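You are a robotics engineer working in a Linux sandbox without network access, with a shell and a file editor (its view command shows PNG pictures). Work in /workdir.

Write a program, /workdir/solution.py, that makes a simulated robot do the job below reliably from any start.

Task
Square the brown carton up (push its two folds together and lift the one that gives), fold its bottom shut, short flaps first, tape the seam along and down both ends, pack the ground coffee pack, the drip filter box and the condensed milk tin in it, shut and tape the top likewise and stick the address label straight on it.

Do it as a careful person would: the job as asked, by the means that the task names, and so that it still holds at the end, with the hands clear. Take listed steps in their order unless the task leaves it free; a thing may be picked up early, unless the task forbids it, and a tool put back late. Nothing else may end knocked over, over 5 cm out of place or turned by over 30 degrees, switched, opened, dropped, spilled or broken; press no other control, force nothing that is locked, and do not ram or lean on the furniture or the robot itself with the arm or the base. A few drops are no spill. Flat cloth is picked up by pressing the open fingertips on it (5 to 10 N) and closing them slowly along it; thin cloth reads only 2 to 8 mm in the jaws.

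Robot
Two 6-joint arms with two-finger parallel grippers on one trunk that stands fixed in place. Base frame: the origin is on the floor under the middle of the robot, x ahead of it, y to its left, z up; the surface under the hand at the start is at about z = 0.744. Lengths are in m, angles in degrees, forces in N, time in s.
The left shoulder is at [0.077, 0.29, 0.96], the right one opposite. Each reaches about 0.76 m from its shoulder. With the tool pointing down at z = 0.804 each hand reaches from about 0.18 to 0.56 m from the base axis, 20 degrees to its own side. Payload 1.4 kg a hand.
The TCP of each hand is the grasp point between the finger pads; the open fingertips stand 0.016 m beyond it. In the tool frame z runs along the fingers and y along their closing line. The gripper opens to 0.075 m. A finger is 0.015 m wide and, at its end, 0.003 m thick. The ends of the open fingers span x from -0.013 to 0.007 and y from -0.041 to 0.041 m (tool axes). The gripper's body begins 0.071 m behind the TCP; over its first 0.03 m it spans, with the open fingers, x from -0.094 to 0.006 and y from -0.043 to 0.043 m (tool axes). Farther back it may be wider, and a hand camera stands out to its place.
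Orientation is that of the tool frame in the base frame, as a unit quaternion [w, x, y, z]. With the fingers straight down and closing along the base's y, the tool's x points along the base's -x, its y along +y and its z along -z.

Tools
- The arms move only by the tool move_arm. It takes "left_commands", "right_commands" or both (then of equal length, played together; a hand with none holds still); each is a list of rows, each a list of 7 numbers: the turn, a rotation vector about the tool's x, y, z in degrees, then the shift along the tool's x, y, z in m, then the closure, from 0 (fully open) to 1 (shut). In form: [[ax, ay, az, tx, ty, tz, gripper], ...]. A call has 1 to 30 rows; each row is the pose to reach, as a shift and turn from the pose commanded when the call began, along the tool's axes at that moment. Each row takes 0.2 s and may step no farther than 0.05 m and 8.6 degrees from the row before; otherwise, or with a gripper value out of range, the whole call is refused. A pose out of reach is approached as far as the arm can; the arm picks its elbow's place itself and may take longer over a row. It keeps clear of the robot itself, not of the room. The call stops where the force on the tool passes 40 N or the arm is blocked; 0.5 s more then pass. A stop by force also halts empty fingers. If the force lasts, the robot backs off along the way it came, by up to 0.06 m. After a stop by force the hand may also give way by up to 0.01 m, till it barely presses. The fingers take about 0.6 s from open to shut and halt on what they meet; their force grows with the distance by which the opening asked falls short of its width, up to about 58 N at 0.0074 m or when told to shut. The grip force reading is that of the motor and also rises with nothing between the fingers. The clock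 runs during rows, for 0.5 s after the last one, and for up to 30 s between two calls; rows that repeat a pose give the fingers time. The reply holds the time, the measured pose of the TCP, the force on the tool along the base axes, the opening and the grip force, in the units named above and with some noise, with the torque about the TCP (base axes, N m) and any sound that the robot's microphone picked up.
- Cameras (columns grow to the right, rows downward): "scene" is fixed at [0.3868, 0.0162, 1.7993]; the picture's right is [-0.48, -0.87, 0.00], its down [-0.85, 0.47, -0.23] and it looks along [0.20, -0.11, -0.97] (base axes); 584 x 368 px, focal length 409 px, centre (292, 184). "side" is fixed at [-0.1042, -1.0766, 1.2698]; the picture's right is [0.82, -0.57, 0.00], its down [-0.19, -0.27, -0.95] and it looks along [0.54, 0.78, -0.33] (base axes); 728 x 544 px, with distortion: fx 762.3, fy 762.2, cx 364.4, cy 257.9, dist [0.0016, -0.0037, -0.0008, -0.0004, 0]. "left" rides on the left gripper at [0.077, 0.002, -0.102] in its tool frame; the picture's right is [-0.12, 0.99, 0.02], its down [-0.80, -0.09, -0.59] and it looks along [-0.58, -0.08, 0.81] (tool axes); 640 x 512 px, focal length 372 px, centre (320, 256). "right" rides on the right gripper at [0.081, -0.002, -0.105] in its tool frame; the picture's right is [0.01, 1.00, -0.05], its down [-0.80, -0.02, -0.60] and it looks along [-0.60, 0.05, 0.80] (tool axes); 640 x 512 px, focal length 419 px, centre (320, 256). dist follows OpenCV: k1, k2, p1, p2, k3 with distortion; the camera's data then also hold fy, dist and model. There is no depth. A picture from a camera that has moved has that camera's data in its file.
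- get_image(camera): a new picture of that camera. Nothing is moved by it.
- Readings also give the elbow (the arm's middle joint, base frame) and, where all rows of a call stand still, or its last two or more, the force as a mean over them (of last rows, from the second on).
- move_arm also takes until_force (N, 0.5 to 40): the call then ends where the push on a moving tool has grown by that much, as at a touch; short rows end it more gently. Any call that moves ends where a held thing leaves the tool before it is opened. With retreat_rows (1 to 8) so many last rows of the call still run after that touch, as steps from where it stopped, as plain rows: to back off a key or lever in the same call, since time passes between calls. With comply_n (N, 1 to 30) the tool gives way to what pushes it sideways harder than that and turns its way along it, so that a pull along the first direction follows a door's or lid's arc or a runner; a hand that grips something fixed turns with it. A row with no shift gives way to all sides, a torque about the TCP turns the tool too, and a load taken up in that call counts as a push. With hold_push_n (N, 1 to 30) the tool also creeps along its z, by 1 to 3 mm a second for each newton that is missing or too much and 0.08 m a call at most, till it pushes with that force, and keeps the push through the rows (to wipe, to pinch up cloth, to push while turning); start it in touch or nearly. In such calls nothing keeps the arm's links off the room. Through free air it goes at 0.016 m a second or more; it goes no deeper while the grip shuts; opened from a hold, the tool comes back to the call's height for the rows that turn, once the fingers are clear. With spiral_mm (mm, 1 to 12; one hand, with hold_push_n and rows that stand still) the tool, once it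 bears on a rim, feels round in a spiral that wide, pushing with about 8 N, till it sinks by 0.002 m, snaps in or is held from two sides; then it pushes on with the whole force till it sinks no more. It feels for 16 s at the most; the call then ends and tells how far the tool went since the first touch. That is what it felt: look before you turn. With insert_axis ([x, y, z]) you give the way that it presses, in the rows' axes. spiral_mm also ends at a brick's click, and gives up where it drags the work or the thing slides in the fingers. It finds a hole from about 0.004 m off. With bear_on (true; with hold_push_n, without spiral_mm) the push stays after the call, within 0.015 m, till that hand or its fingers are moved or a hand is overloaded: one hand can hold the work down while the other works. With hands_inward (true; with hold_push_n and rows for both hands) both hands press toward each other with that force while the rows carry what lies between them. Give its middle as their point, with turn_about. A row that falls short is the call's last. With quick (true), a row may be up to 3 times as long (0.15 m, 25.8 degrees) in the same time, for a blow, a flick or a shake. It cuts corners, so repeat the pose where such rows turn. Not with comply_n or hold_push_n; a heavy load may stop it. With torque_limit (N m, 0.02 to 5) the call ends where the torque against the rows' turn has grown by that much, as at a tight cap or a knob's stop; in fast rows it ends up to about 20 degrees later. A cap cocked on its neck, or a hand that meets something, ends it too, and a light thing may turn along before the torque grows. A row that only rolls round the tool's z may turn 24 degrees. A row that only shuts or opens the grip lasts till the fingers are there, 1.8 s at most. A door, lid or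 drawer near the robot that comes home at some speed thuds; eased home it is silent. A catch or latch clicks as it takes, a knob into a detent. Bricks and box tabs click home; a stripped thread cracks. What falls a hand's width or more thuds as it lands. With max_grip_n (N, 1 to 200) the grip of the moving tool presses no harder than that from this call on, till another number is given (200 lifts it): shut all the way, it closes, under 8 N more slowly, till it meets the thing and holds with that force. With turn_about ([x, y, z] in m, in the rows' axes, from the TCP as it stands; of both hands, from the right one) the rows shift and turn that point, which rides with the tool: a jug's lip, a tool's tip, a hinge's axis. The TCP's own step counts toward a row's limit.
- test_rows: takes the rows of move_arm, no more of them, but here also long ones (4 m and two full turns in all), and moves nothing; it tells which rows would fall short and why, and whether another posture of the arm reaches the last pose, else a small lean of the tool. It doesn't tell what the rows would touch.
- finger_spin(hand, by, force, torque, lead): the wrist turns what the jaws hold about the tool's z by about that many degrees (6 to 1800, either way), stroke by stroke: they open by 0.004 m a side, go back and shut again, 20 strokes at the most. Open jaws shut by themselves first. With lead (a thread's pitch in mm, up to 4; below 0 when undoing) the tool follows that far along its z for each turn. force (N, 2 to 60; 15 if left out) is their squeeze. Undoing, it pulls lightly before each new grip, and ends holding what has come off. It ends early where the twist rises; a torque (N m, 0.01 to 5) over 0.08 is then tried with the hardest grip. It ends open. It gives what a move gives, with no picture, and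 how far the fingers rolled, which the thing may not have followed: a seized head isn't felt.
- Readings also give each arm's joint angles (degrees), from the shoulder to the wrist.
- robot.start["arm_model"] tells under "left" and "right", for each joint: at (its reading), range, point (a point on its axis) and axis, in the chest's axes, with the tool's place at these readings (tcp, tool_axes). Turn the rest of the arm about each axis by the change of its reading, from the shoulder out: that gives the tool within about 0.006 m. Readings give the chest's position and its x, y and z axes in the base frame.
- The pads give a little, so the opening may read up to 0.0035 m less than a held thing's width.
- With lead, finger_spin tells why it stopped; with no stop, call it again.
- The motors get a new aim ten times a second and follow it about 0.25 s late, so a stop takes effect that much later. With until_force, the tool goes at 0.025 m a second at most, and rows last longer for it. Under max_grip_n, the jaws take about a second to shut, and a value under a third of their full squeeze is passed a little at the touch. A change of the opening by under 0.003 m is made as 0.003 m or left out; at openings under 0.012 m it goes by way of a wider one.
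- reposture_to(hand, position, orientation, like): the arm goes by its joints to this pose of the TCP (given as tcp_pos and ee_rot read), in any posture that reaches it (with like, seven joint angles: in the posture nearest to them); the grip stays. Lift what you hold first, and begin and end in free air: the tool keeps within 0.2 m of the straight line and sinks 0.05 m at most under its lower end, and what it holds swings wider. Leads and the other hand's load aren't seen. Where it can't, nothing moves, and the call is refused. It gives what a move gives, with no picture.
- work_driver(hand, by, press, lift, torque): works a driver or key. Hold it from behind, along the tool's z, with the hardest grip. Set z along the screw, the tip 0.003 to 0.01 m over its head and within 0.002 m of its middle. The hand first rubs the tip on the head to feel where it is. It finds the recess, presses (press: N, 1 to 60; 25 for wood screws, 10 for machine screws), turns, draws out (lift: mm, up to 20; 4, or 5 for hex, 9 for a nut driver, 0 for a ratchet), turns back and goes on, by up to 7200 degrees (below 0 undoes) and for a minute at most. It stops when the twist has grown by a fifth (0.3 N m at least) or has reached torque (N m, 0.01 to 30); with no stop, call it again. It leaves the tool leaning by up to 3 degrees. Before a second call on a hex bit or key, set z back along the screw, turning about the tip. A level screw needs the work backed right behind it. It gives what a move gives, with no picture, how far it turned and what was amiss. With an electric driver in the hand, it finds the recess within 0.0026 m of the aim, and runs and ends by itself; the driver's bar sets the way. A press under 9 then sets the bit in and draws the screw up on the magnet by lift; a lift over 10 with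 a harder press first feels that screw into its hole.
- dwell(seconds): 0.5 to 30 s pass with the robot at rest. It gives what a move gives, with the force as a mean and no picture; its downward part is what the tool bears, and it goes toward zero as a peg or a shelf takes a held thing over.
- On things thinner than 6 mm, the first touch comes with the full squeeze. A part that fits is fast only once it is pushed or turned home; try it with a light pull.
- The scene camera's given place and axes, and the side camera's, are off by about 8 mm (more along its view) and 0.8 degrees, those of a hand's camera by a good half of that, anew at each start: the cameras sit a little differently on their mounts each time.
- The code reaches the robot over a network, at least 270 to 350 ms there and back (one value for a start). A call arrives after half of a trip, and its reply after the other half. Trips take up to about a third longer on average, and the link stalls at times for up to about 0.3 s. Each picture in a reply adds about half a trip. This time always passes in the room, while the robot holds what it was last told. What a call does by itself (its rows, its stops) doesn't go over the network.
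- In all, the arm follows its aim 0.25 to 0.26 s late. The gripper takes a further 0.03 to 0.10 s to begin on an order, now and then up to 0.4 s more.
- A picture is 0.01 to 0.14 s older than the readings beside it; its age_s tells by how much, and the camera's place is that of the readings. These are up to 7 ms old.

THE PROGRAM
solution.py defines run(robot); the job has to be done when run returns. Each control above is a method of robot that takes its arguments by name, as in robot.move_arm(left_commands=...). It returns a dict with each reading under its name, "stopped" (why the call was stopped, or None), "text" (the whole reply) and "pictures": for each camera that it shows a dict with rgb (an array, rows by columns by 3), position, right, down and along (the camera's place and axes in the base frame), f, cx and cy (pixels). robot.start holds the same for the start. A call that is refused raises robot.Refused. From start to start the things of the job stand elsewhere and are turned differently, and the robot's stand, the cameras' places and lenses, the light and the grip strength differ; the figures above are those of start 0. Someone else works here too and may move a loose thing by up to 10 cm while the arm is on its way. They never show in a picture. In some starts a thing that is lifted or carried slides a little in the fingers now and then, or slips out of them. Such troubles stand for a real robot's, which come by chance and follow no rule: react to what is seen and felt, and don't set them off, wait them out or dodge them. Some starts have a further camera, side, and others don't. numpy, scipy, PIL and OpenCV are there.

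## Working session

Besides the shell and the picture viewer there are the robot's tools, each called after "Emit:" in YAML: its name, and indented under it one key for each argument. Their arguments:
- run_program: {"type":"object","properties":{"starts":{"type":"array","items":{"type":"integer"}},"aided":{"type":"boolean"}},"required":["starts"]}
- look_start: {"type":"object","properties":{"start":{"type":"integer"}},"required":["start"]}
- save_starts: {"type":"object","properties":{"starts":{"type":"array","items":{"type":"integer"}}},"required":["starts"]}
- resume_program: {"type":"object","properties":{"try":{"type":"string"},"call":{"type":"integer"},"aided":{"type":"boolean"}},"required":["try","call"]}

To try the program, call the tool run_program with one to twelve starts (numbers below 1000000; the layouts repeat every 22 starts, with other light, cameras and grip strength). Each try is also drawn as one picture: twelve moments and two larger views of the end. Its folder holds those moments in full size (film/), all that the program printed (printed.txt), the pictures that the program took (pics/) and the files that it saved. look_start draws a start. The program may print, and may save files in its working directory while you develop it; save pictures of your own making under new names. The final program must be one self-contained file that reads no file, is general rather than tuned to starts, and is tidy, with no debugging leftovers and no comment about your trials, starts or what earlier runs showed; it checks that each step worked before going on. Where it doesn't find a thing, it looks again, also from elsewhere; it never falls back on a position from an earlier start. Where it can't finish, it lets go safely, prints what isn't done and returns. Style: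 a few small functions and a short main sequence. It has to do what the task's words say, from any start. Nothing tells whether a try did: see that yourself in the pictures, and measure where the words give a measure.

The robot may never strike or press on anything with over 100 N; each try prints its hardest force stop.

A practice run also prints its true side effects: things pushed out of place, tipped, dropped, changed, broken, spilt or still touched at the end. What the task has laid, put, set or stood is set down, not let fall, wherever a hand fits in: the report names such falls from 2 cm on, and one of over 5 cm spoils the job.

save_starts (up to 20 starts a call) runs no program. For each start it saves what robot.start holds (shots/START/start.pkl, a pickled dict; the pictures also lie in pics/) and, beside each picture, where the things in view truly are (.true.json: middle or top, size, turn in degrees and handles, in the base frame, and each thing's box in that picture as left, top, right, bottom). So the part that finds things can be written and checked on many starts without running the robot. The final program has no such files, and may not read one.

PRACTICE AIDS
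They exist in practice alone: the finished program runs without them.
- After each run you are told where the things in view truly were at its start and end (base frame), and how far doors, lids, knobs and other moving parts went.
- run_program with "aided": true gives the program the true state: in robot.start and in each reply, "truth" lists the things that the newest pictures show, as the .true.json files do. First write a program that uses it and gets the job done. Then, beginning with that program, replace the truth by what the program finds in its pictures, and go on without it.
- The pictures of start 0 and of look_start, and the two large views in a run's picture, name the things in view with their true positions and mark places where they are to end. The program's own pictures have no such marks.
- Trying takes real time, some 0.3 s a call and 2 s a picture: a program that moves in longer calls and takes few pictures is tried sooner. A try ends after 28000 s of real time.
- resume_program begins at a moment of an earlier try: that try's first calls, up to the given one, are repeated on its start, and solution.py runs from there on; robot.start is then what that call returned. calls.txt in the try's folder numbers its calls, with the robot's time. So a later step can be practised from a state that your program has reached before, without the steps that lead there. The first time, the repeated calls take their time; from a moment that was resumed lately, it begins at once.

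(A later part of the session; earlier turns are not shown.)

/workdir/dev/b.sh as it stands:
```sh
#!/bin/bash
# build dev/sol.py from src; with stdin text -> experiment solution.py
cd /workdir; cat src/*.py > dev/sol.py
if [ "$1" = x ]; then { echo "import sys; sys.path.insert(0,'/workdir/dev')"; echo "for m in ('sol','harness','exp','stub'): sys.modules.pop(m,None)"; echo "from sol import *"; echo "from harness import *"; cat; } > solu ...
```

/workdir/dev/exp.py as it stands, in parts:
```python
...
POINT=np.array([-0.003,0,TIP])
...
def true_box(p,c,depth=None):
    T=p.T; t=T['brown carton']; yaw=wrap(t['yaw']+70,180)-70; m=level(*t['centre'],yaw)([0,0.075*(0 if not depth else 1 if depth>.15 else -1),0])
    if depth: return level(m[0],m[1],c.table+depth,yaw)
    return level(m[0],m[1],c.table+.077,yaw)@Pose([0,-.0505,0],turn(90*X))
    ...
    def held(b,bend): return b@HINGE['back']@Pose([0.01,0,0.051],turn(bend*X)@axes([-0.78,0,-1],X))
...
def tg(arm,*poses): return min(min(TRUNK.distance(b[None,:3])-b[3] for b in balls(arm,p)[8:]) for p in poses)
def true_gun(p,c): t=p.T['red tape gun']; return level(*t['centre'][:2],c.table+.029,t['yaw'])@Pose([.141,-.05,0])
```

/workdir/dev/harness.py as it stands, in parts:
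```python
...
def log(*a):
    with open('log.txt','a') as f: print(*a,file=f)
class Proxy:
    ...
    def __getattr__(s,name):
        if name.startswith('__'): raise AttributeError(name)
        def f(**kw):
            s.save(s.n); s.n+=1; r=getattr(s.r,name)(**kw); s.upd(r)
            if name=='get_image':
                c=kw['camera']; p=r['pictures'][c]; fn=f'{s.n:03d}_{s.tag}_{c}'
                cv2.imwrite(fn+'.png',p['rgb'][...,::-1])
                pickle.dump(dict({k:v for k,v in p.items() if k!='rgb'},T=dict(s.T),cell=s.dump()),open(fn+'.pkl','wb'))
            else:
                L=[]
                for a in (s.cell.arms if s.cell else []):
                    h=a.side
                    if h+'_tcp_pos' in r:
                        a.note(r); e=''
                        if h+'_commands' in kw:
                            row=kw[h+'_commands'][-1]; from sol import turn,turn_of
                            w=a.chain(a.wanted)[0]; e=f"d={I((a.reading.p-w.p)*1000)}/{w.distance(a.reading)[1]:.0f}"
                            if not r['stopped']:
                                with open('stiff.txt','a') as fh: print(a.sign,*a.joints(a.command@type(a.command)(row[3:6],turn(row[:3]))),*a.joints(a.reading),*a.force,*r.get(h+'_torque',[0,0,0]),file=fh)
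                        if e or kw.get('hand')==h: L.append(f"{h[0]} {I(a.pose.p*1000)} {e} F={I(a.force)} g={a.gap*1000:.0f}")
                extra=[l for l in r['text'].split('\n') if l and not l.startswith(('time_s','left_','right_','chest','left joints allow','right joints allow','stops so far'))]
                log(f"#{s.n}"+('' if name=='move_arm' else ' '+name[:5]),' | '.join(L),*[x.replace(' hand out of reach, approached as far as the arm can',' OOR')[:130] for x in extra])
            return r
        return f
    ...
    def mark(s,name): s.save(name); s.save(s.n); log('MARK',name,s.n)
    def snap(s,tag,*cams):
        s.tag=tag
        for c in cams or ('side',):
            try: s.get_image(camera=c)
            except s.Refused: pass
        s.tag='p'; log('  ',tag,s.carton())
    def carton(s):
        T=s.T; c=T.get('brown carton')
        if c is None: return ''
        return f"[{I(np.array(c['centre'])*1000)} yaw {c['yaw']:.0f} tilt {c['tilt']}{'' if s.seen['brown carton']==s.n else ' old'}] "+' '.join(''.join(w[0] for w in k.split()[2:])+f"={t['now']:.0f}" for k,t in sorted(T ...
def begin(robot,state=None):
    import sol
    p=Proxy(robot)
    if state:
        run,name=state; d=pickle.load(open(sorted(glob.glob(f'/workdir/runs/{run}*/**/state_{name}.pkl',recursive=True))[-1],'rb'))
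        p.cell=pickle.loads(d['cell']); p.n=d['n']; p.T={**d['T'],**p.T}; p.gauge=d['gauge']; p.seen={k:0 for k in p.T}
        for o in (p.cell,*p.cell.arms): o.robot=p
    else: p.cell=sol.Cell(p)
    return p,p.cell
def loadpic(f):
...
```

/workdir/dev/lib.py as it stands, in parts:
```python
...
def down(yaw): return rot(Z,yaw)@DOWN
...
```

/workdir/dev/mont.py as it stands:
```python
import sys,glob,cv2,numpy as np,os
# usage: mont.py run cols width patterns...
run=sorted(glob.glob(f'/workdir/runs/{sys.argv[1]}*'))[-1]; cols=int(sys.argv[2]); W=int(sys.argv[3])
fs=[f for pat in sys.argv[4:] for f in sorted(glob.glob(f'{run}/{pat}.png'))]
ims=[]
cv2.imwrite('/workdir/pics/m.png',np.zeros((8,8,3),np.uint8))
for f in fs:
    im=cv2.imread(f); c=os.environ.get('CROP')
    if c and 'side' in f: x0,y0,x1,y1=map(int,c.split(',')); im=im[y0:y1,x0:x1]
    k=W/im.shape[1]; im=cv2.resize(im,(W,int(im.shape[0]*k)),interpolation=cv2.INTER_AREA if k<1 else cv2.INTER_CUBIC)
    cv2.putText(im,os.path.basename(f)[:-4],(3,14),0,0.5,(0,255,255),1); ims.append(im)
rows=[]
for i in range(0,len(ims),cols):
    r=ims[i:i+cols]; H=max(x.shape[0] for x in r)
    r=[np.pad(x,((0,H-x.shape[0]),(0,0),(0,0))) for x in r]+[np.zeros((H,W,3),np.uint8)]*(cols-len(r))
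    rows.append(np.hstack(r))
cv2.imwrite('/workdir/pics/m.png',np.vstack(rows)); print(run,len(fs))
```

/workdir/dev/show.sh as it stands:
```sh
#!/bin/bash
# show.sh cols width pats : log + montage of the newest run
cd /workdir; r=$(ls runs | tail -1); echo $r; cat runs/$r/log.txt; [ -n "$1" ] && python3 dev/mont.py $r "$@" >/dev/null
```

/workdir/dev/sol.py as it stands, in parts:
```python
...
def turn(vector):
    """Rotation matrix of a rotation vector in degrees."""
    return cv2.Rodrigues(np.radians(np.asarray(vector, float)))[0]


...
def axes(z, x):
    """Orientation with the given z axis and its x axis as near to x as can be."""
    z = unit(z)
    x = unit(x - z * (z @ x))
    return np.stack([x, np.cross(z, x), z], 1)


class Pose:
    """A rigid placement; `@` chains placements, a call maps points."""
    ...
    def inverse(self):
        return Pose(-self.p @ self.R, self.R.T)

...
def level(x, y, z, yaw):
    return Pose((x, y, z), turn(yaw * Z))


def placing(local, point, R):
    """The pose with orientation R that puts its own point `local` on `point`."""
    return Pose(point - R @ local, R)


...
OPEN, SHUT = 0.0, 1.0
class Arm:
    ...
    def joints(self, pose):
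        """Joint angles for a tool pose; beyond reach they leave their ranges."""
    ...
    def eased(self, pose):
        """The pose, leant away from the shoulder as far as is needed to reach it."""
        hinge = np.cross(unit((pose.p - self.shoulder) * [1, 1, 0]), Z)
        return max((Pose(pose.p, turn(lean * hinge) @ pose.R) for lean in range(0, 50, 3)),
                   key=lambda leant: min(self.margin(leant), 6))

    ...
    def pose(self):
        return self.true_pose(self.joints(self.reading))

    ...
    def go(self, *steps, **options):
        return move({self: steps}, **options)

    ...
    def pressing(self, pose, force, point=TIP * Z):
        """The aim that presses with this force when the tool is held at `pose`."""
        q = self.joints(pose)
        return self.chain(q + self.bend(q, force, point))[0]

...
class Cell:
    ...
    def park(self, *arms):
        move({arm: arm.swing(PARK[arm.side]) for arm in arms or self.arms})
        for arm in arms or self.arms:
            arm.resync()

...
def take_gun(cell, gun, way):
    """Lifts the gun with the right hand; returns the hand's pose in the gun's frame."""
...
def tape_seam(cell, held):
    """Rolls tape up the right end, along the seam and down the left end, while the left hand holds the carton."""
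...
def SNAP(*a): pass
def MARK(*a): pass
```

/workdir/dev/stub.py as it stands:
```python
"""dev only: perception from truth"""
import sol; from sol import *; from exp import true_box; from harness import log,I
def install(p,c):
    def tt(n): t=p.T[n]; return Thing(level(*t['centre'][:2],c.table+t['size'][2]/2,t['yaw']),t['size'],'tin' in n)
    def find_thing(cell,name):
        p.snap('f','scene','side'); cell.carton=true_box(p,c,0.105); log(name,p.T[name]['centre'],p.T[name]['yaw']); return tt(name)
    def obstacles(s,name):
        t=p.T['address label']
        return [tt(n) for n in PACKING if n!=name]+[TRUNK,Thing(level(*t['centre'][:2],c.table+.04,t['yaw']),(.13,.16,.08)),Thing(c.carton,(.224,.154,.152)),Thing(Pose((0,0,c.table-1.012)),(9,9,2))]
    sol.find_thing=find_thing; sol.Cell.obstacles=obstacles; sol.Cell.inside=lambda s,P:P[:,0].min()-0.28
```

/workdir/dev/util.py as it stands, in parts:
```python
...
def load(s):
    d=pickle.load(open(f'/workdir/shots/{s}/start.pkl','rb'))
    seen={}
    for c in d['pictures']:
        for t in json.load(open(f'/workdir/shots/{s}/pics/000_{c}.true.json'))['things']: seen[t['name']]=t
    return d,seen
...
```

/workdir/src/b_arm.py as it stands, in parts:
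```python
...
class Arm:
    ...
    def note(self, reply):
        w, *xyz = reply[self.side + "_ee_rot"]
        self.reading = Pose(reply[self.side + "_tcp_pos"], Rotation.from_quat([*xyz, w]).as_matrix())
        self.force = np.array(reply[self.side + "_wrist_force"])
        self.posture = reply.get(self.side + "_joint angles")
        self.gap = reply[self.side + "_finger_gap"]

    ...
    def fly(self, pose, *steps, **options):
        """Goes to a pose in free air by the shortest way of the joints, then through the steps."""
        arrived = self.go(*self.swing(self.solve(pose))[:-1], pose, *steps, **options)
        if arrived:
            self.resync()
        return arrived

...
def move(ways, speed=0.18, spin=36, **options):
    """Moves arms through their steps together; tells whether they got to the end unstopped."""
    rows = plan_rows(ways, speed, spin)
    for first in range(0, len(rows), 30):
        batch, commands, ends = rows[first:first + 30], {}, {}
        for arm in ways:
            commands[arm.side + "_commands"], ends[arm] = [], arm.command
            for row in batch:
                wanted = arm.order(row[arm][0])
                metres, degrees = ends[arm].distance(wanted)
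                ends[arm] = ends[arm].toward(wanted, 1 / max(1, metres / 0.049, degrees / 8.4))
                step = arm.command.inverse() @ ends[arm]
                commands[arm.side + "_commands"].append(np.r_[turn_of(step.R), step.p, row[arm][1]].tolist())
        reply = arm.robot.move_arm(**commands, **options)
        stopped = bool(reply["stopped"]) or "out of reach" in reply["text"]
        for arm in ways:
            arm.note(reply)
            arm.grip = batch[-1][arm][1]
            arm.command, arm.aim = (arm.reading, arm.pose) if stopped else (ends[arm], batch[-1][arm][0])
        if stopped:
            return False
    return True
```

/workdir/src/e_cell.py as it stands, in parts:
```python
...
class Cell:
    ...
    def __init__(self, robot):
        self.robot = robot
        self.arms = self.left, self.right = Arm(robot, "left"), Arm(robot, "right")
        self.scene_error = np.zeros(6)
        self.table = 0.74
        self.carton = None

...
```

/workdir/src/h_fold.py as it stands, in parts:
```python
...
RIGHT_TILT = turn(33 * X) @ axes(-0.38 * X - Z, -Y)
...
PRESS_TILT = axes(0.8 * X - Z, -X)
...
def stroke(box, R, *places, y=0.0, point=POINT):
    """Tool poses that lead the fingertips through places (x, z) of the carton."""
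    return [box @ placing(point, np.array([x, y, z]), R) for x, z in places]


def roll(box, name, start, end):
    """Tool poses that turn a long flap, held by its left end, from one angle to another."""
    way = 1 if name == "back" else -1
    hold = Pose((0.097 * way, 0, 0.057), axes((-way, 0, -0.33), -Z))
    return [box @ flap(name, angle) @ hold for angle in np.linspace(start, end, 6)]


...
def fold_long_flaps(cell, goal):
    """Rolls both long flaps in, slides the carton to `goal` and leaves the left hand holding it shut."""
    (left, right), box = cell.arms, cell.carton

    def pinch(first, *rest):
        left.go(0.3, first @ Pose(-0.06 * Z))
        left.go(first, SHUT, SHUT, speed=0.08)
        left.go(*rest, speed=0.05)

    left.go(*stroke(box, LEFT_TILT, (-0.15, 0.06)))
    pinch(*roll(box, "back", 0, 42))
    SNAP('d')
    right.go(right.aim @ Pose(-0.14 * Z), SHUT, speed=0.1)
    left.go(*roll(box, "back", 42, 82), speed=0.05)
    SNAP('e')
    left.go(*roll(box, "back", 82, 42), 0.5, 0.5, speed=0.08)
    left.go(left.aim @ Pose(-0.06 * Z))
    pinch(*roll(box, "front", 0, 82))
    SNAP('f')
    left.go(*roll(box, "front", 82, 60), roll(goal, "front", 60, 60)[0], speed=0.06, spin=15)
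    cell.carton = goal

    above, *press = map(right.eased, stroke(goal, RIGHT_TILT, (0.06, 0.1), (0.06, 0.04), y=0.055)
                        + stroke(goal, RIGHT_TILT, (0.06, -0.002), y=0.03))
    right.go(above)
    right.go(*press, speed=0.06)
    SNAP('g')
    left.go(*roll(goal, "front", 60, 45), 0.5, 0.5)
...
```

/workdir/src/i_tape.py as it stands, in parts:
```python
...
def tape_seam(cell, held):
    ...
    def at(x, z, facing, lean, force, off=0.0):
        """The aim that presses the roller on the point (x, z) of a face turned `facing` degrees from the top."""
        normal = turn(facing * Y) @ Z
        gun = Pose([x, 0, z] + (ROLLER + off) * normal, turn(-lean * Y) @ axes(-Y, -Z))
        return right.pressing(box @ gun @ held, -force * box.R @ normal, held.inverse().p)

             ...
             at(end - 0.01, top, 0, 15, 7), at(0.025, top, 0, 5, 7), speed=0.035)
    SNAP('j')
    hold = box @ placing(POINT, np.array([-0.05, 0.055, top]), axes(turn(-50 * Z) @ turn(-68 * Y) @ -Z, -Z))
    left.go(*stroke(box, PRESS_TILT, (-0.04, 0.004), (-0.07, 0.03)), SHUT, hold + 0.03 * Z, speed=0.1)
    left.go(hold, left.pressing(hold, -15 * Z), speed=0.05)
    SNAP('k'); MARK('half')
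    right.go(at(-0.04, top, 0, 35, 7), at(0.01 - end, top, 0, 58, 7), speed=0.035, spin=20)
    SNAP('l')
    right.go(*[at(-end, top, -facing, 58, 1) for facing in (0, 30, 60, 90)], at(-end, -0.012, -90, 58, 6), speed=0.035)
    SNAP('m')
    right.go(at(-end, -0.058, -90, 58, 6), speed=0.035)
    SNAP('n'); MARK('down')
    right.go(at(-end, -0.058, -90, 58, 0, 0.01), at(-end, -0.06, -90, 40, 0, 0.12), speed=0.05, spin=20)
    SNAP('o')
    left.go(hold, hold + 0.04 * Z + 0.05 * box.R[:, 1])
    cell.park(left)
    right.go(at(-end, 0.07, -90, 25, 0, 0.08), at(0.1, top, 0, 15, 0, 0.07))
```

View /workdir/pics/m.png

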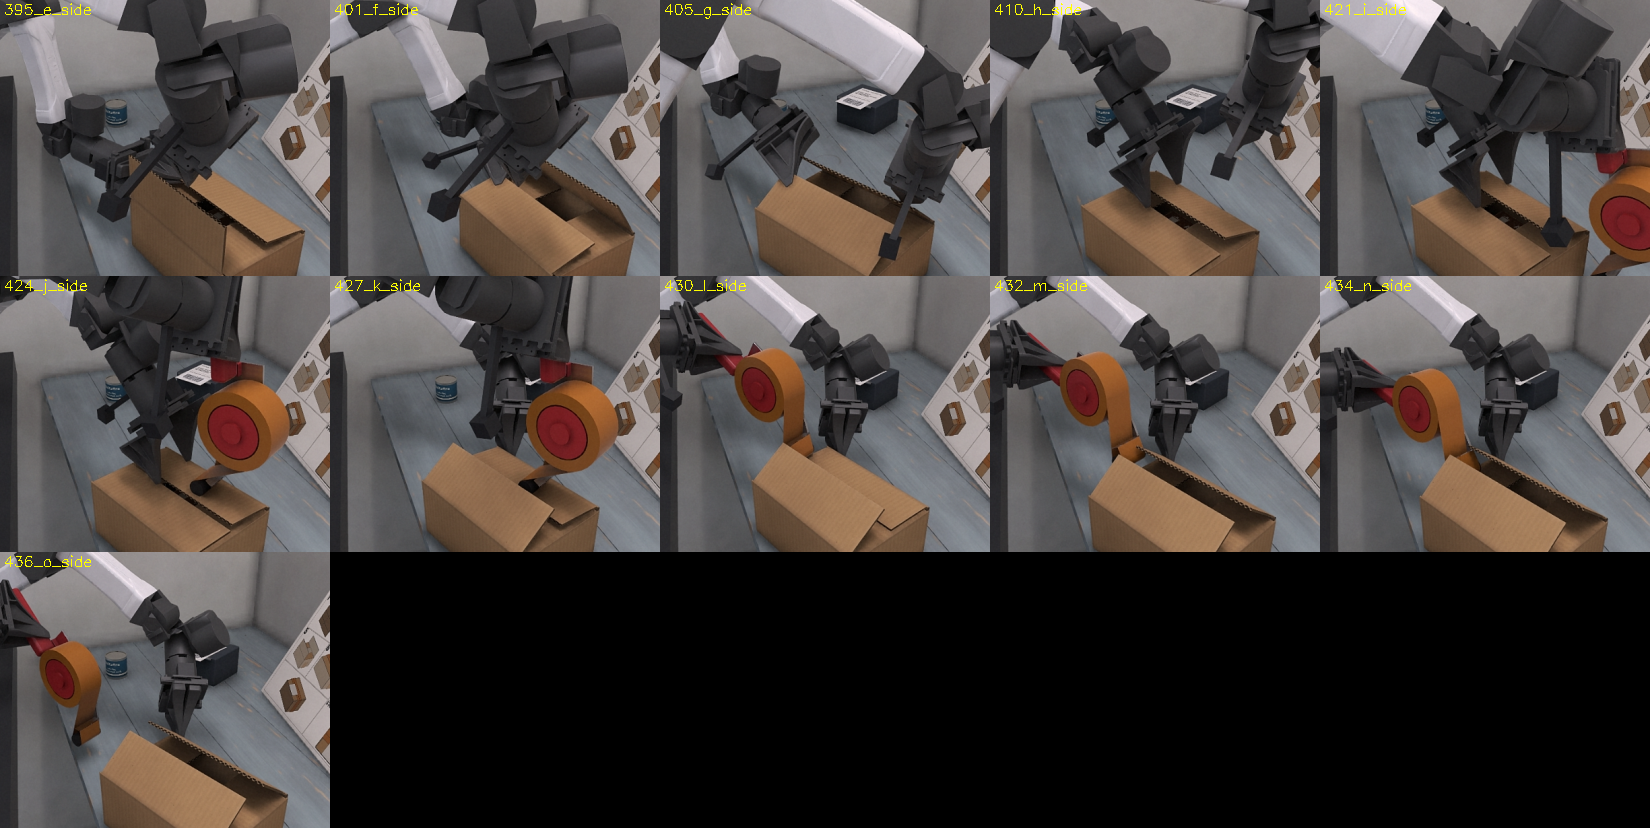

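```bash
cd /workdir
python3 - <<'E'
s=open('/workdir/src/h_fold.py').read()
a=s.index("    left.go(*roll(box, \"front\", 82, 60)")
s=s[:a]+'''    left.go(*roll(box, "front", 82, 42), roll(goal, "front", 42, 42)[0], 0.5, 0.5, speed=0.07, spin=20)
    left.go(left.aim @ Pose(-0.06 * Z), OPEN)
    cell.carton = goal
    SNAP('g')


def press_shut(cell):
    """Hooks a fingertip of the left hand over each long flap and holds both down."""
    left = cell.left
    *way, shut = [cell.carton @ placing(POINT, np.array([x, y, z]), turn(-tilt * X) @ PRESS_TILT) for x, y, z, tilt in (
        (-0.14, 0, 0.085, 0), (-0.04, 0.018, 0.085, 15), (-0.04, 0.018, 0.061, 15), (-0.04, -0.01, 0.057, 15),
        (-0.04, -0.01, 0.045, 0), (-0.04, 0, 0.04, 0), (-0.04, 0, 0.004, 0))]
    left.go(*way[:2])
    left.go(*way[2:], shut, left.pressing(shut, -16 * Z), speed=0.04)
    SNAP('h')


'''
s=s.replace('''"""Rolls both long flaps in, slides the carton to `goal` and leaves the left hand holding it shut."""''','''"""Creases both long flaps, which spring back half way, and slides the carton to `goal`."""''')
s=s.replace("right.go(right.aim @ Pose(-0.14 * Z), SHUT, speed=0.1)","right.go(right.aim @ Pose(-0.14 * Z), speed=0.1)\n    cell.park(right)")
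open('/workdir/src/h_fold.py','w').write(s)
E
dev/b.sh x <<'E'
from exp import true_box,true_gun
import stub,sol
def run(robot):
    p,c=begin(robot,('053',387)); L,R=c.arms; stub.install(p,c); sol.SNAP=p.snap; sol.MARK=p.mark
    fold_long_flaps(c,level(.43,-.25,c.table+.105,-55)); press_shut(c); p.mark('shut')
    if not hasattr(p,'dry'): c.carton=true_box(p,c,.105); log(c.carton.p)
    c.held=take_gun(c,true_gun(p,c),1); p.mark('gun')
    tape_seam(c,c.held)
    p.mark('end')
E
sed -i "s/if name.startswith('__'): raise/if name.startswith('__') or name=='dry': raise/" dev/harness.py; python3 dev/dry.py
```

```text
TRUNK call 404 left row 1 of 3 15
TRUNK call 406 left row 0 of 11 24
TRUNK call 431 right row 6 of 7 16
TRUNK call 433 right row 5 of 12 1
TRUNK call 435 right row 0 of 4 17
TRUNK call 436 right row 0 of 20 17
dry ok 437
```

Emit:
resume_program:
  try: "053_start3"
  call: 387
  aided: true

```text
start 3: the program ran to its end; ended at 973 s after 50 calls; force stops 0; side effects: parcel phin broken; picture: runs/054_start3/film.png
truly, at the start (base frame, m): brown carton middle [0.365, -0.091, 0.751], turned -83.0 degrees; ground coffee pack middle [0.311, 0.262, 0.77], turned -73.0 degrees; brown carton inside top [0.32, -0.096, 0.827], turned -83.0 degrees; drip filter box middle [0.309, 0.133, 0.784], turned -24.0 degrees; condensed milk tin middle [0.382, 0.287, 0.777], turned -39.0 degrees; address label middle [0.615, 0.224, 0.824], turned -56.0 degrees; brown carton left bottom flap middle [0.276, -0.066, 0.757], turned to 0.0 degrees (shut 90.0, open 0.0); brown carton front bottom flap middle [0.276, -0.102, 0.751], turned to 0.0 degrees (shut 90.0, open 0.0); brown carton left wall middle [0.36, -0.056, 0.757], turned to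 2.0 degrees (shut 90.0, open 0.0); brown carton left top flap middle [0.445, -0.046, 0.757], turned to 0.0 degrees (shut 90.0, open 0.0); brown carton back bottom flap middle [0.295, -0.251, 0.76], turned to 0.0 degrees (shut 90.0, open 0.0); brown carton front top flap middle [0.453, -0.08, 0.751], turned to 0.0 degrees (shut 90.0, open 0.0); brown carton back wall middle [0.383, -0.24, 0.76], turned to 178.0 degrees (shut 90.0, open 0.0); brown carton right bottom flap middle [0.303, -0.285, 0.753], turned to -0.0 degrees (shut 90.0, open 0.0); brown carton right wall middle [0.387, -0.275, 0.753], turned to 2.0 degrees (shut 90.0, open 0.0); brown carton back top flap middle [0.471, -0.229, 0.76], turned to 0.0 degrees (shut 90.0, open 0.0)
truly, at the end (base frame, m): brown carton middle [0.475, -0.221, 0.801], turned -50.0 degrees; drip filter box middle [0.369, -0.245, 0.791], turned -48.0 degrees; condensed milk tin middle [0.41, 0.296, 0.777], turned -39.0 degrees; address label middle [0.615, 0.224, 0.824], turned -56.0 degrees; brown carton front top flap middle [0.458, -0.235, 0.883], turned to 35.7 degrees (shut 90.0, open 0.0); brown carton back top flap middle [0.374, -0.306, 0.883], turned to 34.6 degrees (shut 90.0, open 0.0); brown carton right top flap middle [0.464, -0.327, 0.851], turned to 85.3 degrees (shut 90.0, open 0.0); brown carton left top flap middle [0.369, -0.214, 0.851], turned to 85.4 degrees (shut 90.0, open 0.0); brown carton right wall middle [0.489, -0.356, 0.801], turned to 89.9 degrees (shut 90.0, open 0.0); brown carton back wall middle [0.358, -0.32, 0.801], turned to 90.1 degrees (shut 90.0, open 0.0); brown carton left wall middle [0.344, -0.185, 0.801], turned to 89.9 degrees (shut 90.0, open 0.0); brown carton right bottom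 flap middle [0.464, -0.327, 0.754], turned to 89.7 degrees (shut 90.0, open 0.0); red tape gun middle [0.493, -0.507, 0.778], turned 56.0 degrees; brown carton back bottom flap middle [0.387, -0.295, 0.751], turned to 90.0 degrees (shut 90.0, open 0.0)
truly, parts that move: brown carton left bottom flap turns from 90 (shut) to 0 (open) degrees: 0 at the start, 0 to 89.8 on the way, 89.7 at the end; brown carton front bottom flap turns from 90 (shut) to 0 (open) degrees: 0 at the start, 0 to 90.2 on the way, 90 at the end; brown carton left wall turns from 90 (shut) to 0 (open) degrees: 2 at the start, 2 to 90 on the way, 89.9 at the end; brown carton left top flap turns from 90 (shut) to 0 (open) degrees: 0 at the start, 0 to 93.1 on the way, 85.4 at the end; brown carton back bottom flap turns from 90 (shut) to 0 (open) degrees: 0 at the start, 0 to 90.2 on the way, 90 at the end; brown carton front top flap turns from 90 (shut) to 0 (open) degrees: 0 at the start, -1.1 to 80.3 on the way, 35.7 at the end; brown carton back wall turns from 90 (shut) to 0 (open) degrees: 178 at the start, 90 to 178 on the way, 90.1 at the end; brown carton right bottom flap turns from 90 (shut) to 0 (open) degrees: -0 at the start, -0 to 89.8 on the way, 89.7 at the end
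```

```bash
cd /workdir && CROP=130,40,620,450 dev/show.sh 5 330 '*_[g-o]_side'
```

```text
054_start3
#388 l 401,-115,919 d=2,-1,1/0 F=3,-4,0 g=0
#389 l 473,-97,918 d=0,3,-8/2 F=0,0,2 g=53
#390 l 491,-156,907 d=0,-1,0/1 F=-3,3,2 g=2
#391 l 460,-163,897 d=4,4,4/7 F=3,-2,4 g=3
   d [537,-231,805 yaw -64 tilt 90] ftf=36 ltf=90 rtf=87
#393 r 399,-331,955 d=2,-1,-1/1 F=0,0,-2 g=75
#394 r 216,-354,1110 d=2,1,0/1 F=-1,1,-2 g=75
#395 l 437,-172,857 d=-1,-1,-1/1 F=-1,3,4 g=2
   e [530,-238,801 yaw -70 tilt 90] ftf=80 ltf=89 rtf=89
#397 l 454,-167,892 d=-1,-1,0/0 F=-1,0,-2 g=38
#398 l 424,-116,905 d=-1,0,-2/1 F=2,-2,-2 g=38
#399 l 330,-148,926 d=-1,-1,1/0 F=0,0,-3 g=52
#400 l 351,-201,907 d=2,0,0/1 F=0,1,3 g=2
#401 l 407,-184,858 d=4,0,0/1 F=-2,1,2 g=2
   f [527,-243,801 yaw -70 tilt 88] btf=78 ftf=36 ltf=89 rtf=89
#403 l 343,-191,890 d=-1,0,-2/1 F=3,-3,-2 g=38
#404 l 320,-139,905 d=-2,-1,-1/1 F=2,-3,-2 g=74
   g [493,-213,801 yaw -58 tilt 90] btf=37 ftf=36 ltf=86 rtf=86
#406 l 422,-192,948 d=-10,2,7/3 F=-3,4,0 g=74
#407 l 404,-200,849 d=24,-23,37/10 F=-1,2,20 g=75
   h [471,-215,801 yaw -49 tilt 90] btf=38 ftf=38 ltf=93 rtf=86
MARK shut 408
[ 0.414 -0.264  0.85 ]
#409 r 466,-550,871 d=1,1,1/0 F=-5,5,0 g=75
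#410 r 457,-562,806 d=0,2,-2/1 F=0,2,2 g=75
#411 r 456,-564,807 d=0,0,-1/1 F=-5,5,0 g=75
#412 r 466,-553,772 d=1,-1,1/1 F=-1,0,2 g=75
#413 r 464,-552,769 d=-1,0,-2/1 F=0,-1,2 g=22
#414 r 469,-543,876 d=4,8,-44/4 F=1,0,0 g=0 stopped in row 6 (right hand): the held thing left the tool; the commanded pose is now the measured one
MARK gun 414
#415 r 530,-381,1072 d=7,-1,19/5 F=3,-2,1 g=0
#416 r 515,-365,1014 d=9,-3,19/5 F=4,-2,0 g=0
#417 repos r 516,-364,1017  F=4,-2,0 g=0
   i [471,-215,801 yaw -49 tilt 90] btf=38 ftf=38 ltf=93 rtf=86
#419 r 473,-325,1070 d=9,-2,21/7 F=4,0,2 g=0
#420 r 446,-294,1066 d=9,-1,17/5 F=1,1,0 g=0
   j [471,-215,801 yaw -49 tilt 90] btf=38 ftf=38 ltf=93 rtf=86
#422 l 448,-192,926 d=19,-14,46/11 F=-4,3,1 g=0
#423 l 458,-185,859 d=38,-31,64/17 F=-2,5,7 g=0
   k [478,-221,801 yaw -51 tilt 90] btf=35 ftf=36 ltf=85 rtf=85
MARK half 424
#425 r 313,-142,1031 d=8,2,21/5 F=0,0,1 g=0
#426 r 250,-65,996 d=3,-4,9/4 F=1,-3,0 g=0
   l [478,-221,801 yaw -51 tilt 90] btf=35 ftf=36 ltf=85 rtf=85
#428 r 244,-77,981 d=2,-6,9/5 F=-2,0,3 g=0
   m [477,-221,801 yaw -50 tilt 90] btf=35 ftf=36 ltf=85 rtf=85
#430 r 244,-81,935 d=2,-8,9/6 F=-1,0,2 g=0
   n [477,-221,801 yaw -50 tilt 90] btf=35 ftf=36 ltf=85 rtf=85
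MARK down 431
#432 r 194,-1,976 d=4,-4,12/4 F=1,0,-2 g=0
   o [477,-221,801 yaw -50 tilt 90] btf=35 ftf=36 ltf=85 rtf=85
#434 l 491,-160,937 d=19,-15,49/12 F=0,0,-2 g=0
#435 l 234,289,1042 d=-9,1,-43/12 F=0,0,1 g=0
#436 repos l 243,293,1088  F=-1,-2,-2 g=0
#437 r 479,-323,1161 d=9,-3,24/8 F=-2,1,-3 g=0
MARK end 437
```

View /workdir/pics/m.png

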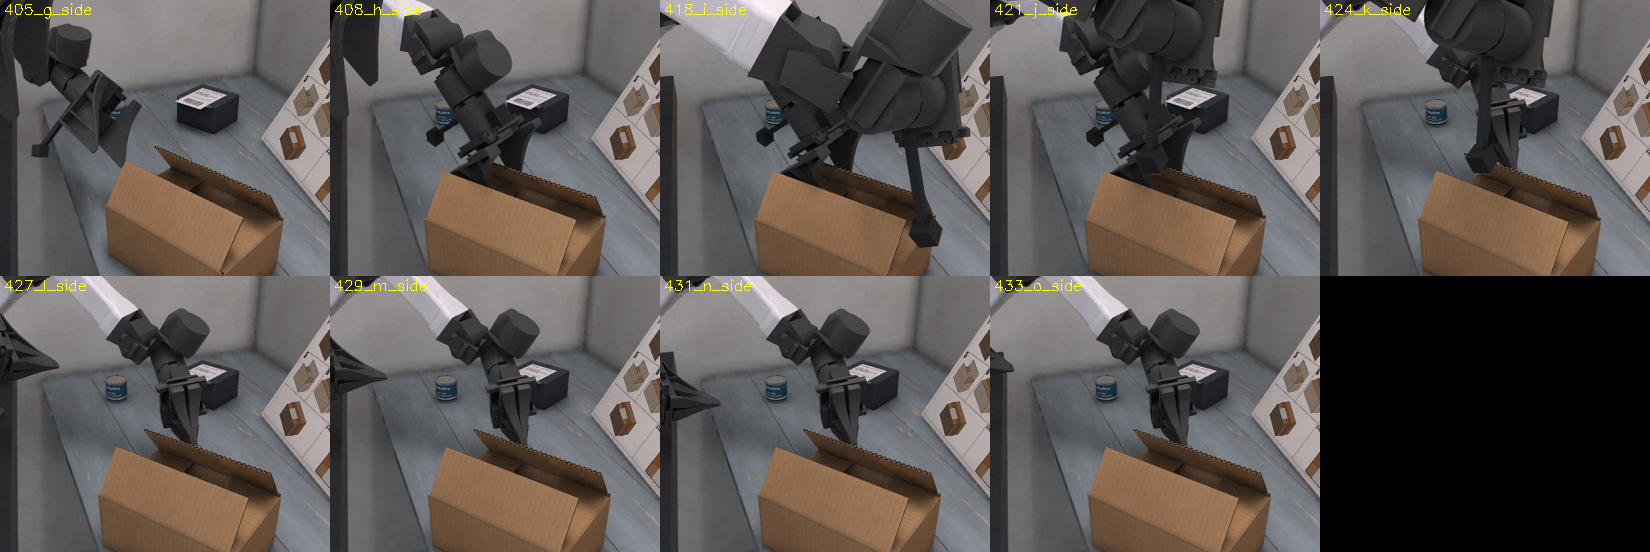

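```bash
cd /workdir
python3 - <<'E'
s=open('/workdir/src/h_fold.py').read()
a=s.index("    left.go(*roll(box, \"front\", 82, 42)")
s=s[:a]+'''    left.go(*roll(box, "front", 82, 70), roll(goal, "front", 70, 70)[0], speed=0.07, spin=20)
    cell.carton = goal
    above, touching, pinned = map(right.eased, stroke(goal, RIGHT_TILT, (0.05, 0.09), (0.05, 0.025), (0.05, 0.003), y=-0.025))
    right.fly(above, SHUT, touching)
    move({left: roll(goal, "front", 80, 80)[:1], right: [pinned, right.pressing(pinned, -7 * Z)]}, speed=0.04)
    left.go(0.85, 0.85, left.aim @ Pose(-0.06 * Z), speed=0.06)
    SNAP('g')
    press_shut(cell, 0.015)
    right.go(pinned, above)
    SNAP('h')


def press_shut(cell, aside=0.0):
    """Holds both long flaps down with the open left hand, which may come from a little aside."""
    left = cell.left
    *way, shut = [cell.carton @ placing(POINT, np.array(point), PRESS_TILT) for point in (
        (-0.15, 0, 0.06), (-0.13, aside, 0.085), (-0.04, aside, 0.08), (-0.04, aside, 0.05), (-0.04, 0, 0.035), (-0.04, 0, 0.004))]
    left.go(way[0], OPEN, *way[1:3])
    left.go(*way[3:], shut, left.pressing(shut, -16 * Z), speed=0.05)


'''
s=s.replace('''"""Creases both long flaps, which spring back half way, and slides the carton to `goal`."""''','''"""Rolls both long flaps in, slides the carton to `goal` and leaves the left hand holding it shut."""''')
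open('/workdir/src/h_fold.py','w').write(s)
s=open('/workdir/src/b_arm.py').read()
a=s.index("        stopped = bool(")
s=s[:a]+'''        short = "out of reach" in reply["text"]
        for arm in arm.pair:
            arm.note(reply)
            if arm in ways:
                arm.command, (arm.aim, arm.grip) = ends[arm], batch[-1][arm]
            if reply["stopped"] or short and arm in ways:
                arm.command, arm.aim = arm.reading, arm.pose
        if reply["stopped"] or short:
            return False
    return True


'''
open('/workdir/src/b_arm.py','w').write(s)
s=open('/workdir/src/e_cell.py').read()
s=s.replace('''        self.scene_error = np''','''        self.left.pair = self.right.pair = self.arms
        self.scene_error = np''',1)
open('/workdir/src/e_cell.py','w').write(s)
s=open('/workdir/dev/harness.py').read()
s=s.replace("        for o in (p.cell,*p.cell.arms): o.robot=p\n","        for o in (p.cell,*p.cell.arms): o.robot=p\n        for a in p.cell.arms: a.pair=p.cell.arms\n")
open('/workdir/dev/harness.py','w').write(s)
E
dev/b.sh x <<'E'
from exp import true_box,true_gun
import stub,sol
def run(robot):
    p,c=begin(robot,('054',402)); L,R=c.arms; stub.install(p,c); sol.SNAP=p.snap; sol.MARK=p.mark
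    import inspect,textwrap
    src=inspect.getsource(fold_long_flaps); src=textwrap.dedent(src[src.index("    SNAP('f')")+14:])
    exec(src,dict(vars(sol),cell=c,left=L,right=R,box=c.carton,goal=level(.43,-.25,c.table+.105,-55))); p.mark('shut')
    if not hasattr(p,'dry'): c.carton=true_box(p,c,.105); log(c.carton.p)
    c.held=take_gun(c,true_gun(p,c),1); p.mark('gun')
    tape_seam(c,c.held)
    p.mark('end')
E
python3 dev/dry.py
```

```text
TRUNK call 406 left row 6 of 7 13
LIMIT call 406 left rows [2 6] of 7 joint [3]
TRUNK call 408 left row 0 of 17 20
TRUNK call 435 right row 6 of 7 16
TRUNK call 437 right row 5 of 12 1
TRUNK call 439 right row 0 of 4 17
TRUNK call 440 right row 0 of 20 17
dry ok 441
```

Emit:
resume_program:
  try: "054_start3"
  call: 402
  aided: true

```text
start 3: the program ran to its end; ended at 989 s after 40 calls; force stops 0; side effects: parcel phin broken; parcel gun is still touched; picture: runs/055_start3/film.png
truly, at the start (base frame, m): brown carton middle [0.365, -0.091, 0.751], turned -83.0 degrees; ground coffee pack middle [0.311, 0.262, 0.77], turned -73.0 degrees; brown carton inside top [0.32, -0.096, 0.827], turned -83.0 degrees; drip filter box middle [0.309, 0.133, 0.784], turned -24.0 degrees; condensed milk tin middle [0.382, 0.287, 0.777], turned -39.0 degrees; address label middle [0.615, 0.224, 0.824], turned -56.0 degrees; brown carton left bottom flap middle [0.276, -0.066, 0.757], turned to 0.0 degrees (shut 90.0, open 0.0); brown carton front bottom flap middle [0.276, -0.102, 0.751], turned to 0.0 degrees (shut 90.0, open 0.0); brown carton left wall middle [0.36, -0.056, 0.757], turned to 2.0 degrees (shut 90.0, open 0.0); brown carton left top flap middle [0.445, -0.046, 0.757], turned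 to 0.0 degrees (shut 90.0, open 0.0); brown carton back bottom flap middle [0.295, -0.251, 0.76], turned to 0.0 degrees (shut 90.0, open 0.0); brown carton front top flap middle [0.453, -0.08, 0.751], turned to 0.0 degrees (shut 90.0, open 0.0); brown carton back wall middle [0.383, -0.24, 0.76], turned to 178.0 degrees (shut 90.0, open 0.0); brown carton right bottom flap middle [0.303, -0.285, 0.753], turned to -0.0 degrees (shut 90.0, open 0.0); brown carton right wall middle [0.387, -0.275, 0.753], turned to 2.0 degrees (shut 90.0, open 0.0); brown carton back top flap middle [0.471, -0.229, 0.76], turned to 0.0 degrees (shut 90.0, open 0.0)
truly, at the end (base frame, m): brown carton middle [0.487, -0.196, 0.801], turned -56.0 degrees; condensed milk tin middle [0.41, 0.296, 0.777], turned -39.0 degrees; address label middle [0.615, 0.224, 0.824], turned -56.0 degrees; red tape gun middle [0.489, -0.328, 1.104], turned -49.0 degrees; brown carton right top flap middle [0.465, -0.3, 0.848], turned to 89.9 degrees (shut 90.0, open 0.0); brown carton front top flap middle [0.455, -0.218, 0.853], turned to 88.6 degrees (shut 90.0, open 0.0); brown carton back top flap middle [0.391, -0.261, 0.852], turned to 90.2 degrees (shut 90.0, open 0.0); brown carton left top flap middle [0.382, -0.179, 0.848], turned to 89.9 degrees (shut 90.0, open 0.0); brown carton right wall middle [0.486, -0.332, 0.801], turned to 89.9 degrees (shut 90.0, open 0.0); brown carton back wall middle [0.36, -0.283, 0.801], turned to 90.1 degrees (shut 90.0, open 0.0); brown carton left wall middle [0.36, -0.147, 0.801], turned to 89.9 degrees (shut 90.0, open 0.0); brown carton back bottom flap middle [0.391, -0.261, 0.751], turned to 90.0 degrees (shut 90.0, open 0.0)
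truly, parts that move: brown carton left bottom flap turns from 90 (shut) to 0 (open) degrees: 0 at the start, 0 to 0 on the way, 0 at the end; brown carton front bottom flap turns from 90 (shut) to 0 (open) degrees: 0 at the start, 0 to 90.1 on the way, 90 at the end; brown carton left wall turns from 90 (shut) to 0 (open) degrees: 2 at the start, 2 to 90 on the way, 89.9 at the end; brown carton left top flap turns from 90 (shut) to 0 (open) degrees: 0 at the start, 0 to 90 on the way, 89.9 at the end; brown carton back bottom flap turns from 90 (shut) to 0 (open) degrees: 0 at the start, 0 to 90.1 on the way, 90 at the end; brown carton front top flap turns from 90 (shut) to 0 (open) degrees: 0 at the start, -1.1 to 88.6 on the way, 88.6 at the end; brown carton back wall turns from 90 (shut) to 0 (open) degrees: 178 at the start, 90 to 178 on the way, 90.1 at the end; brown carton right bottom flap turns from 90 (shut) to 0 (open) degrees: -0 at the start, -0 to -0 on the way, -0 at the end
```

```bash
cd /workdir && CROP=130,40,620,450 dev/show.sh 5 330 '*_[g-o]_side'
```

```text
055_start3
#403 l 356,-183,868 d=-1,-1,-2/1 F=3,-4,0 g=2
#404 r 430,-314,888 d=-3,2,2/1 F=0,1,0 g=0
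#405 repos r 434,-315,886  F=0,1,2 g=0
#406 l 359,-181,856 d=0,0,-4/1 F=0,-1,0 g=3 | r 433,-314,869 d=4,8,13/4 F=-2,-3,22 g=0
#407 l 337,-122,840 d=-1,-1,1/1 F=2,-1,-4 g=11
   g [487,-197,801 yaw -56 tilt 90] btf=90 ftf=36 ltf=90 rtf=90
#409 l 416,-199,945 d=-2,-1,6/1 F=-1,1,0 g=75
#410 l 401,-205,851 d=22,-28,41/11 F=0,4,20 g=75
#411 r 438,-315,952 d=5,2,1/1 F=0,0,-1 g=0
   h [487,-197,801 yaw -56 tilt 90] btf=90 ftf=87 ltf=90 rtf=90
MARK shut 412
[ 0.425 -0.239  0.85 ]
#413 r 464,-552,934 d=-1,-1,-2/1 F=2,-2,0 g=75
#414 r 465,-552,871 d=0,-1,1/1 F=0,0,1 g=75
#415 r 457,-567,807 d=0,-3,0/1 F=-1,1,1 g=75
#416 r 456,-562,804 d=0,-1,-3/1 F=4,-6,-2 g=75
#417 r 456,-563,810 d=-1,-1,0/1 F=-4,2,-1 g=75
#418 r 465,-550,771 d=0,0,0/1 F=-2,0,2 g=75
#419 r 466,-550,769 d=0,-1,-1/1 F=3,-5,4 g=22
#420 r 468,-550,924 d=3,1,4/1 F=2,0,-6 g=22
MARK gun 420
#421 r 533,-389,1118 d=1,0,8/2 F=3,0,-3 g=22
#422 r 502,-345,995 d=-2,2,2/1 F=4,-2,-4 g=22
   i [487,-197,801 yaw -56 tilt 90] btf=90 ftf=88 ltf=90 rtf=90
#424 r 473,-307,1060 d=4,-1,12/3 F=3,-1,-2 g=22 heard: rip, rip
#425 r 449,-273,1059 d=8,-2,15/4 F=2,0,-1 g=22 heard: rip, rip
   j [487,-197,801 yaw -56 tilt 90] btf=90 ftf=88 ltf=90 rtf=90
#427 l 454,-151,888 d=7,0,3/2 F=-5,4,0 g=0
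#428 l 446,-153,849 d=4,-21,46/12 F=0,1,21 g=0
   k [487,-196,801 yaw -56 tilt 90] btf=90 ftf=88 ltf=90 rtf=90
MARK half 429
#430 r 340,-108,1031 d=9,-5,21/6 F=1,0,2 g=22 heard: rip, rip, rip, rip
#431 r 288,-29,995 d=5,-11,10/7 F=-1,-2,2 g=22 heard: rip, rip
   l [487,-196,801 yaw -56 tilt 90] btf=90 ftf=89 ltf=90 rtf=90
#433 r 280,-31,974 d=0,-2,3/3 F=-1,0,-2 g=22
   m [487,-196,801 yaw -56 tilt 90] btf=90 ftf=89 ltf=90 rtf=90
#435 r 281,-43,936 d=2,-14,11/11 F=0,0,4 g=22
   n [487,-196,801 yaw -56 tilt 90] btf=90 ftf=89 ltf=90 rtf=90
MARK down 436
#437 r 237,52,970 d=2,0,7/1 F=1,1,-7 g=22 heard: snap
   o [487,-196,801 yaw -56 tilt 90] btf=90 ftf=89 ltf=90 rtf=90
#439 l 492,-123,899 d=3,1,5/2 F=-7,4,0 g=0
#440 l 241,293,1088 d=1,-2,0/1 F=0,0,2 g=0
#441 repos l 239,296,1088  F=1,0,0 g=0
#442 r 474,-306,1146 d=1,-4,11/3 F=-3,2,-8 g=22
MARK end 442
```

View /workdir/pics/m.png

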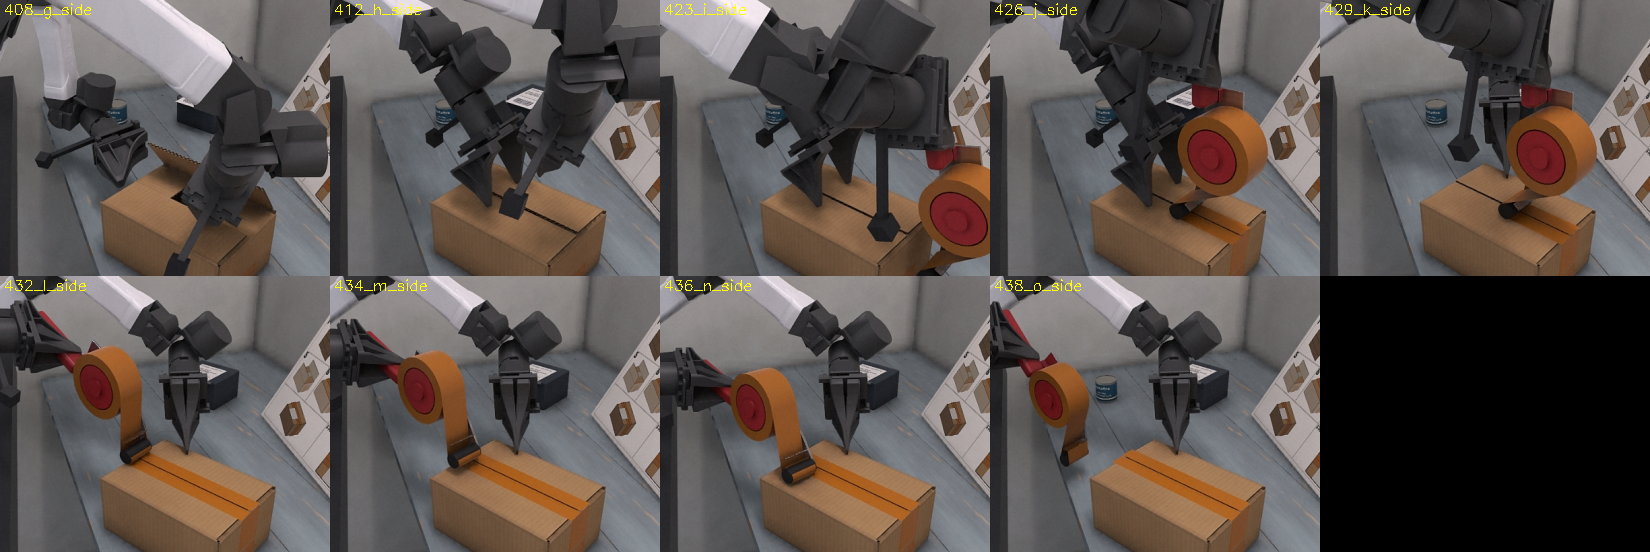

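```bash
cd /workdir/dev; cat >> exp.py <<'E'
def rep(p,c):
    from harness import I
    G=c.right.pose@c.held.inverse(); g=p.T['red tape gun']; B=c.carton
    return f"roller {I(B.inverse()(G.p)*1000)} axis {I(G.R[:,2]@B.R*57)} lean {np.degrees(np.arctan2(*(G.R[:,0]@B.R*[1,0,-1])[::2])):.0f} gun err {I((g['centre']-G([-0.141,0.05,0]))@B.R*1000)}"
E
python3 - <<'E'
import pickle,types
from exp import *
for n in (423,424,426,430,432,434,436,438):
    d=pickle.load(open(f'/workdir/runs/055_start3/st/state_{n}.pkl','rb')); c=pickle.loads(d['cell'])
    print(n,rep(types.SimpleNamespace(T=d['T']),c), c.right.joints(c.right.reading).round())
print(d['T']['red tape gun'])
E
```

```text
423 roller 151,-2,-56 axis 0,-57,1 lean 15 gun err -2,9,16 [-17.   2. 122.  -5.  48. -38.]
424 roller 100,-8,9 axis 0,-57,1 lean 14 gun err -7,4,9 [-11.  -9. 117.  10.  53. -34.]
426 roller 28,-9,8 axis -1,-57,2 lean 5 gun err -5,3,10 [ -7. -13. 120.  12.  55. -25.]
430 roller -48,-6,11 axis -1,-57,1 lean 41 gun err -7,0,7 [ 54. -27. 144.  -7. 123. -34.]
432 roller -98,-3,13 axis -1,-57,0 lean 58 gun err -7,-2,5 [ 77.  -6. 143. -25. 150. -42.]
434 roller -80,-26,24 axis -4,-57,4 lean 69 gun err -8,-2,4 [ 80.   2. 143. -27. 157. -47.]
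436 roller -57,-42,13 axis -6,-56,6 lean 78 gun err -6,-2,4 [ 80.  12. 147. -40. 160. -55.]
438 roller -240,4,-51 axis 0,-57,-1 lean 41 gun err -5,-5,2 [ 87.   6. 129. -11. 152. -14.]
{'name': 'red tape gun', 'centre': [0.255, 0.008, 0.94], 'size': [0.307, 0.125, 0.058], 'yaw': -54.0, 'tilt': 91, 'foot_top_z': [0.783, 1.098], 'handles': [[0.211, 0.068, 1.0]]}
```

```bash
cd /workdir
cat >> dev/harness.py <<'E'
def rest_of(fn,after,**v):
    import inspect,textwrap,sol
    src=inspect.getsource(fn); head=src[src.index('\n')+1:]; i=head.index(after); i=head.index('\n',i)+1
    import re
    defs=''.join(re.findall(r'    def .*\n(?:(?:        .*)?\n)+',head[:i]))
    exec('def _f():\n'+defs+head[i:]+'\n_f()',dict(vars(sol),**v))
E
python3 - <<'E'
s=open('/workdir/src/i_tape.py').read()
a=s.index("    right.go(*[at(-end, top, -facing"); b=s.index("    SNAP('o')")
s=s[:a]+'''    right.go(at(-end, top, 0, 58, 3), at(-end - 0.03, top, 0, 58, 0), at(-end, -0.015, -90, 58, 0, 0.018), speed=0.035)
    SNAP('m')
    right.go(at(-end, -0.015, -90, 58, 0), at(-end, -0.015, -90, 58, 6), speed=0.035)
    SNAP('m')
    right.go(at(-end, -0.07, -90, 58, 6), speed=0.035)
    SNAP('n'); MARK('down')
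    right.go(at(-end, -0.07, -90, 58, 0, 0.01), at(-end, -0.07, -90, 40, 0, 0.02), speed=0.05, spin=20)
    SNAP('n')
    right.go(at(-end, -0.07, -90, 40, 0, 0.06), speed=0.05, spin=20)
    right.go(at(-end, -0.07, -90, 40, 0, 0.09), speed=0.05, spin=20)
    right.go(at(-end, -0.07, -90, 40, 0, 0.12), speed=0.05, spin=20)
'''+s[b:]
s=s.replace("-0.058","-0.068")
open('/workdir/src/i_tape.py','w').write(s)
E
dev/b.sh x <<'E'
from exp import true_box,true_gun,rep
import stub,sol
def run(robot):
    p,c=begin(robot,('055',432)); L,R=c.arms; stub.install(p,c); sol.SNAP=lambda t:(p.snap(t),log('     ',rep(p,c))); sol.MARK=p.mark
    B=c.carton; hold=B@placing(POINT,np.array([-0.05,0.055,.002]),axes(turn(-50*Z)@turn(-68*Y)@-Z,-Z))
    rest_of(tape_seam,"SNAP('l')",cell=c,left=L,right=R,box=B,held=c.held,end=.1118,top=.002,hold=hold)
    L.fly(L.eased(B@Pose([-.2,0,.05],axes(X*.2-Z,-X))),OPEN); p.snap('z','left')
    p.mark('end')
E
python3 dev/dry.py
```

```text
TRUNK call 437 right row 7 of 8 6
TRUNK call 439 right row 3 of 10 -3
TRUNK call 441 right row 3 of 4 11
TRUNK call 442 right row 2 of 3 7
TRUNK call 443 right row 0 of 3 7
TRUNK call 445 right row 0 of 4 8
TRUNK call 446 right row 0 of 20 8
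dry ok 449
```

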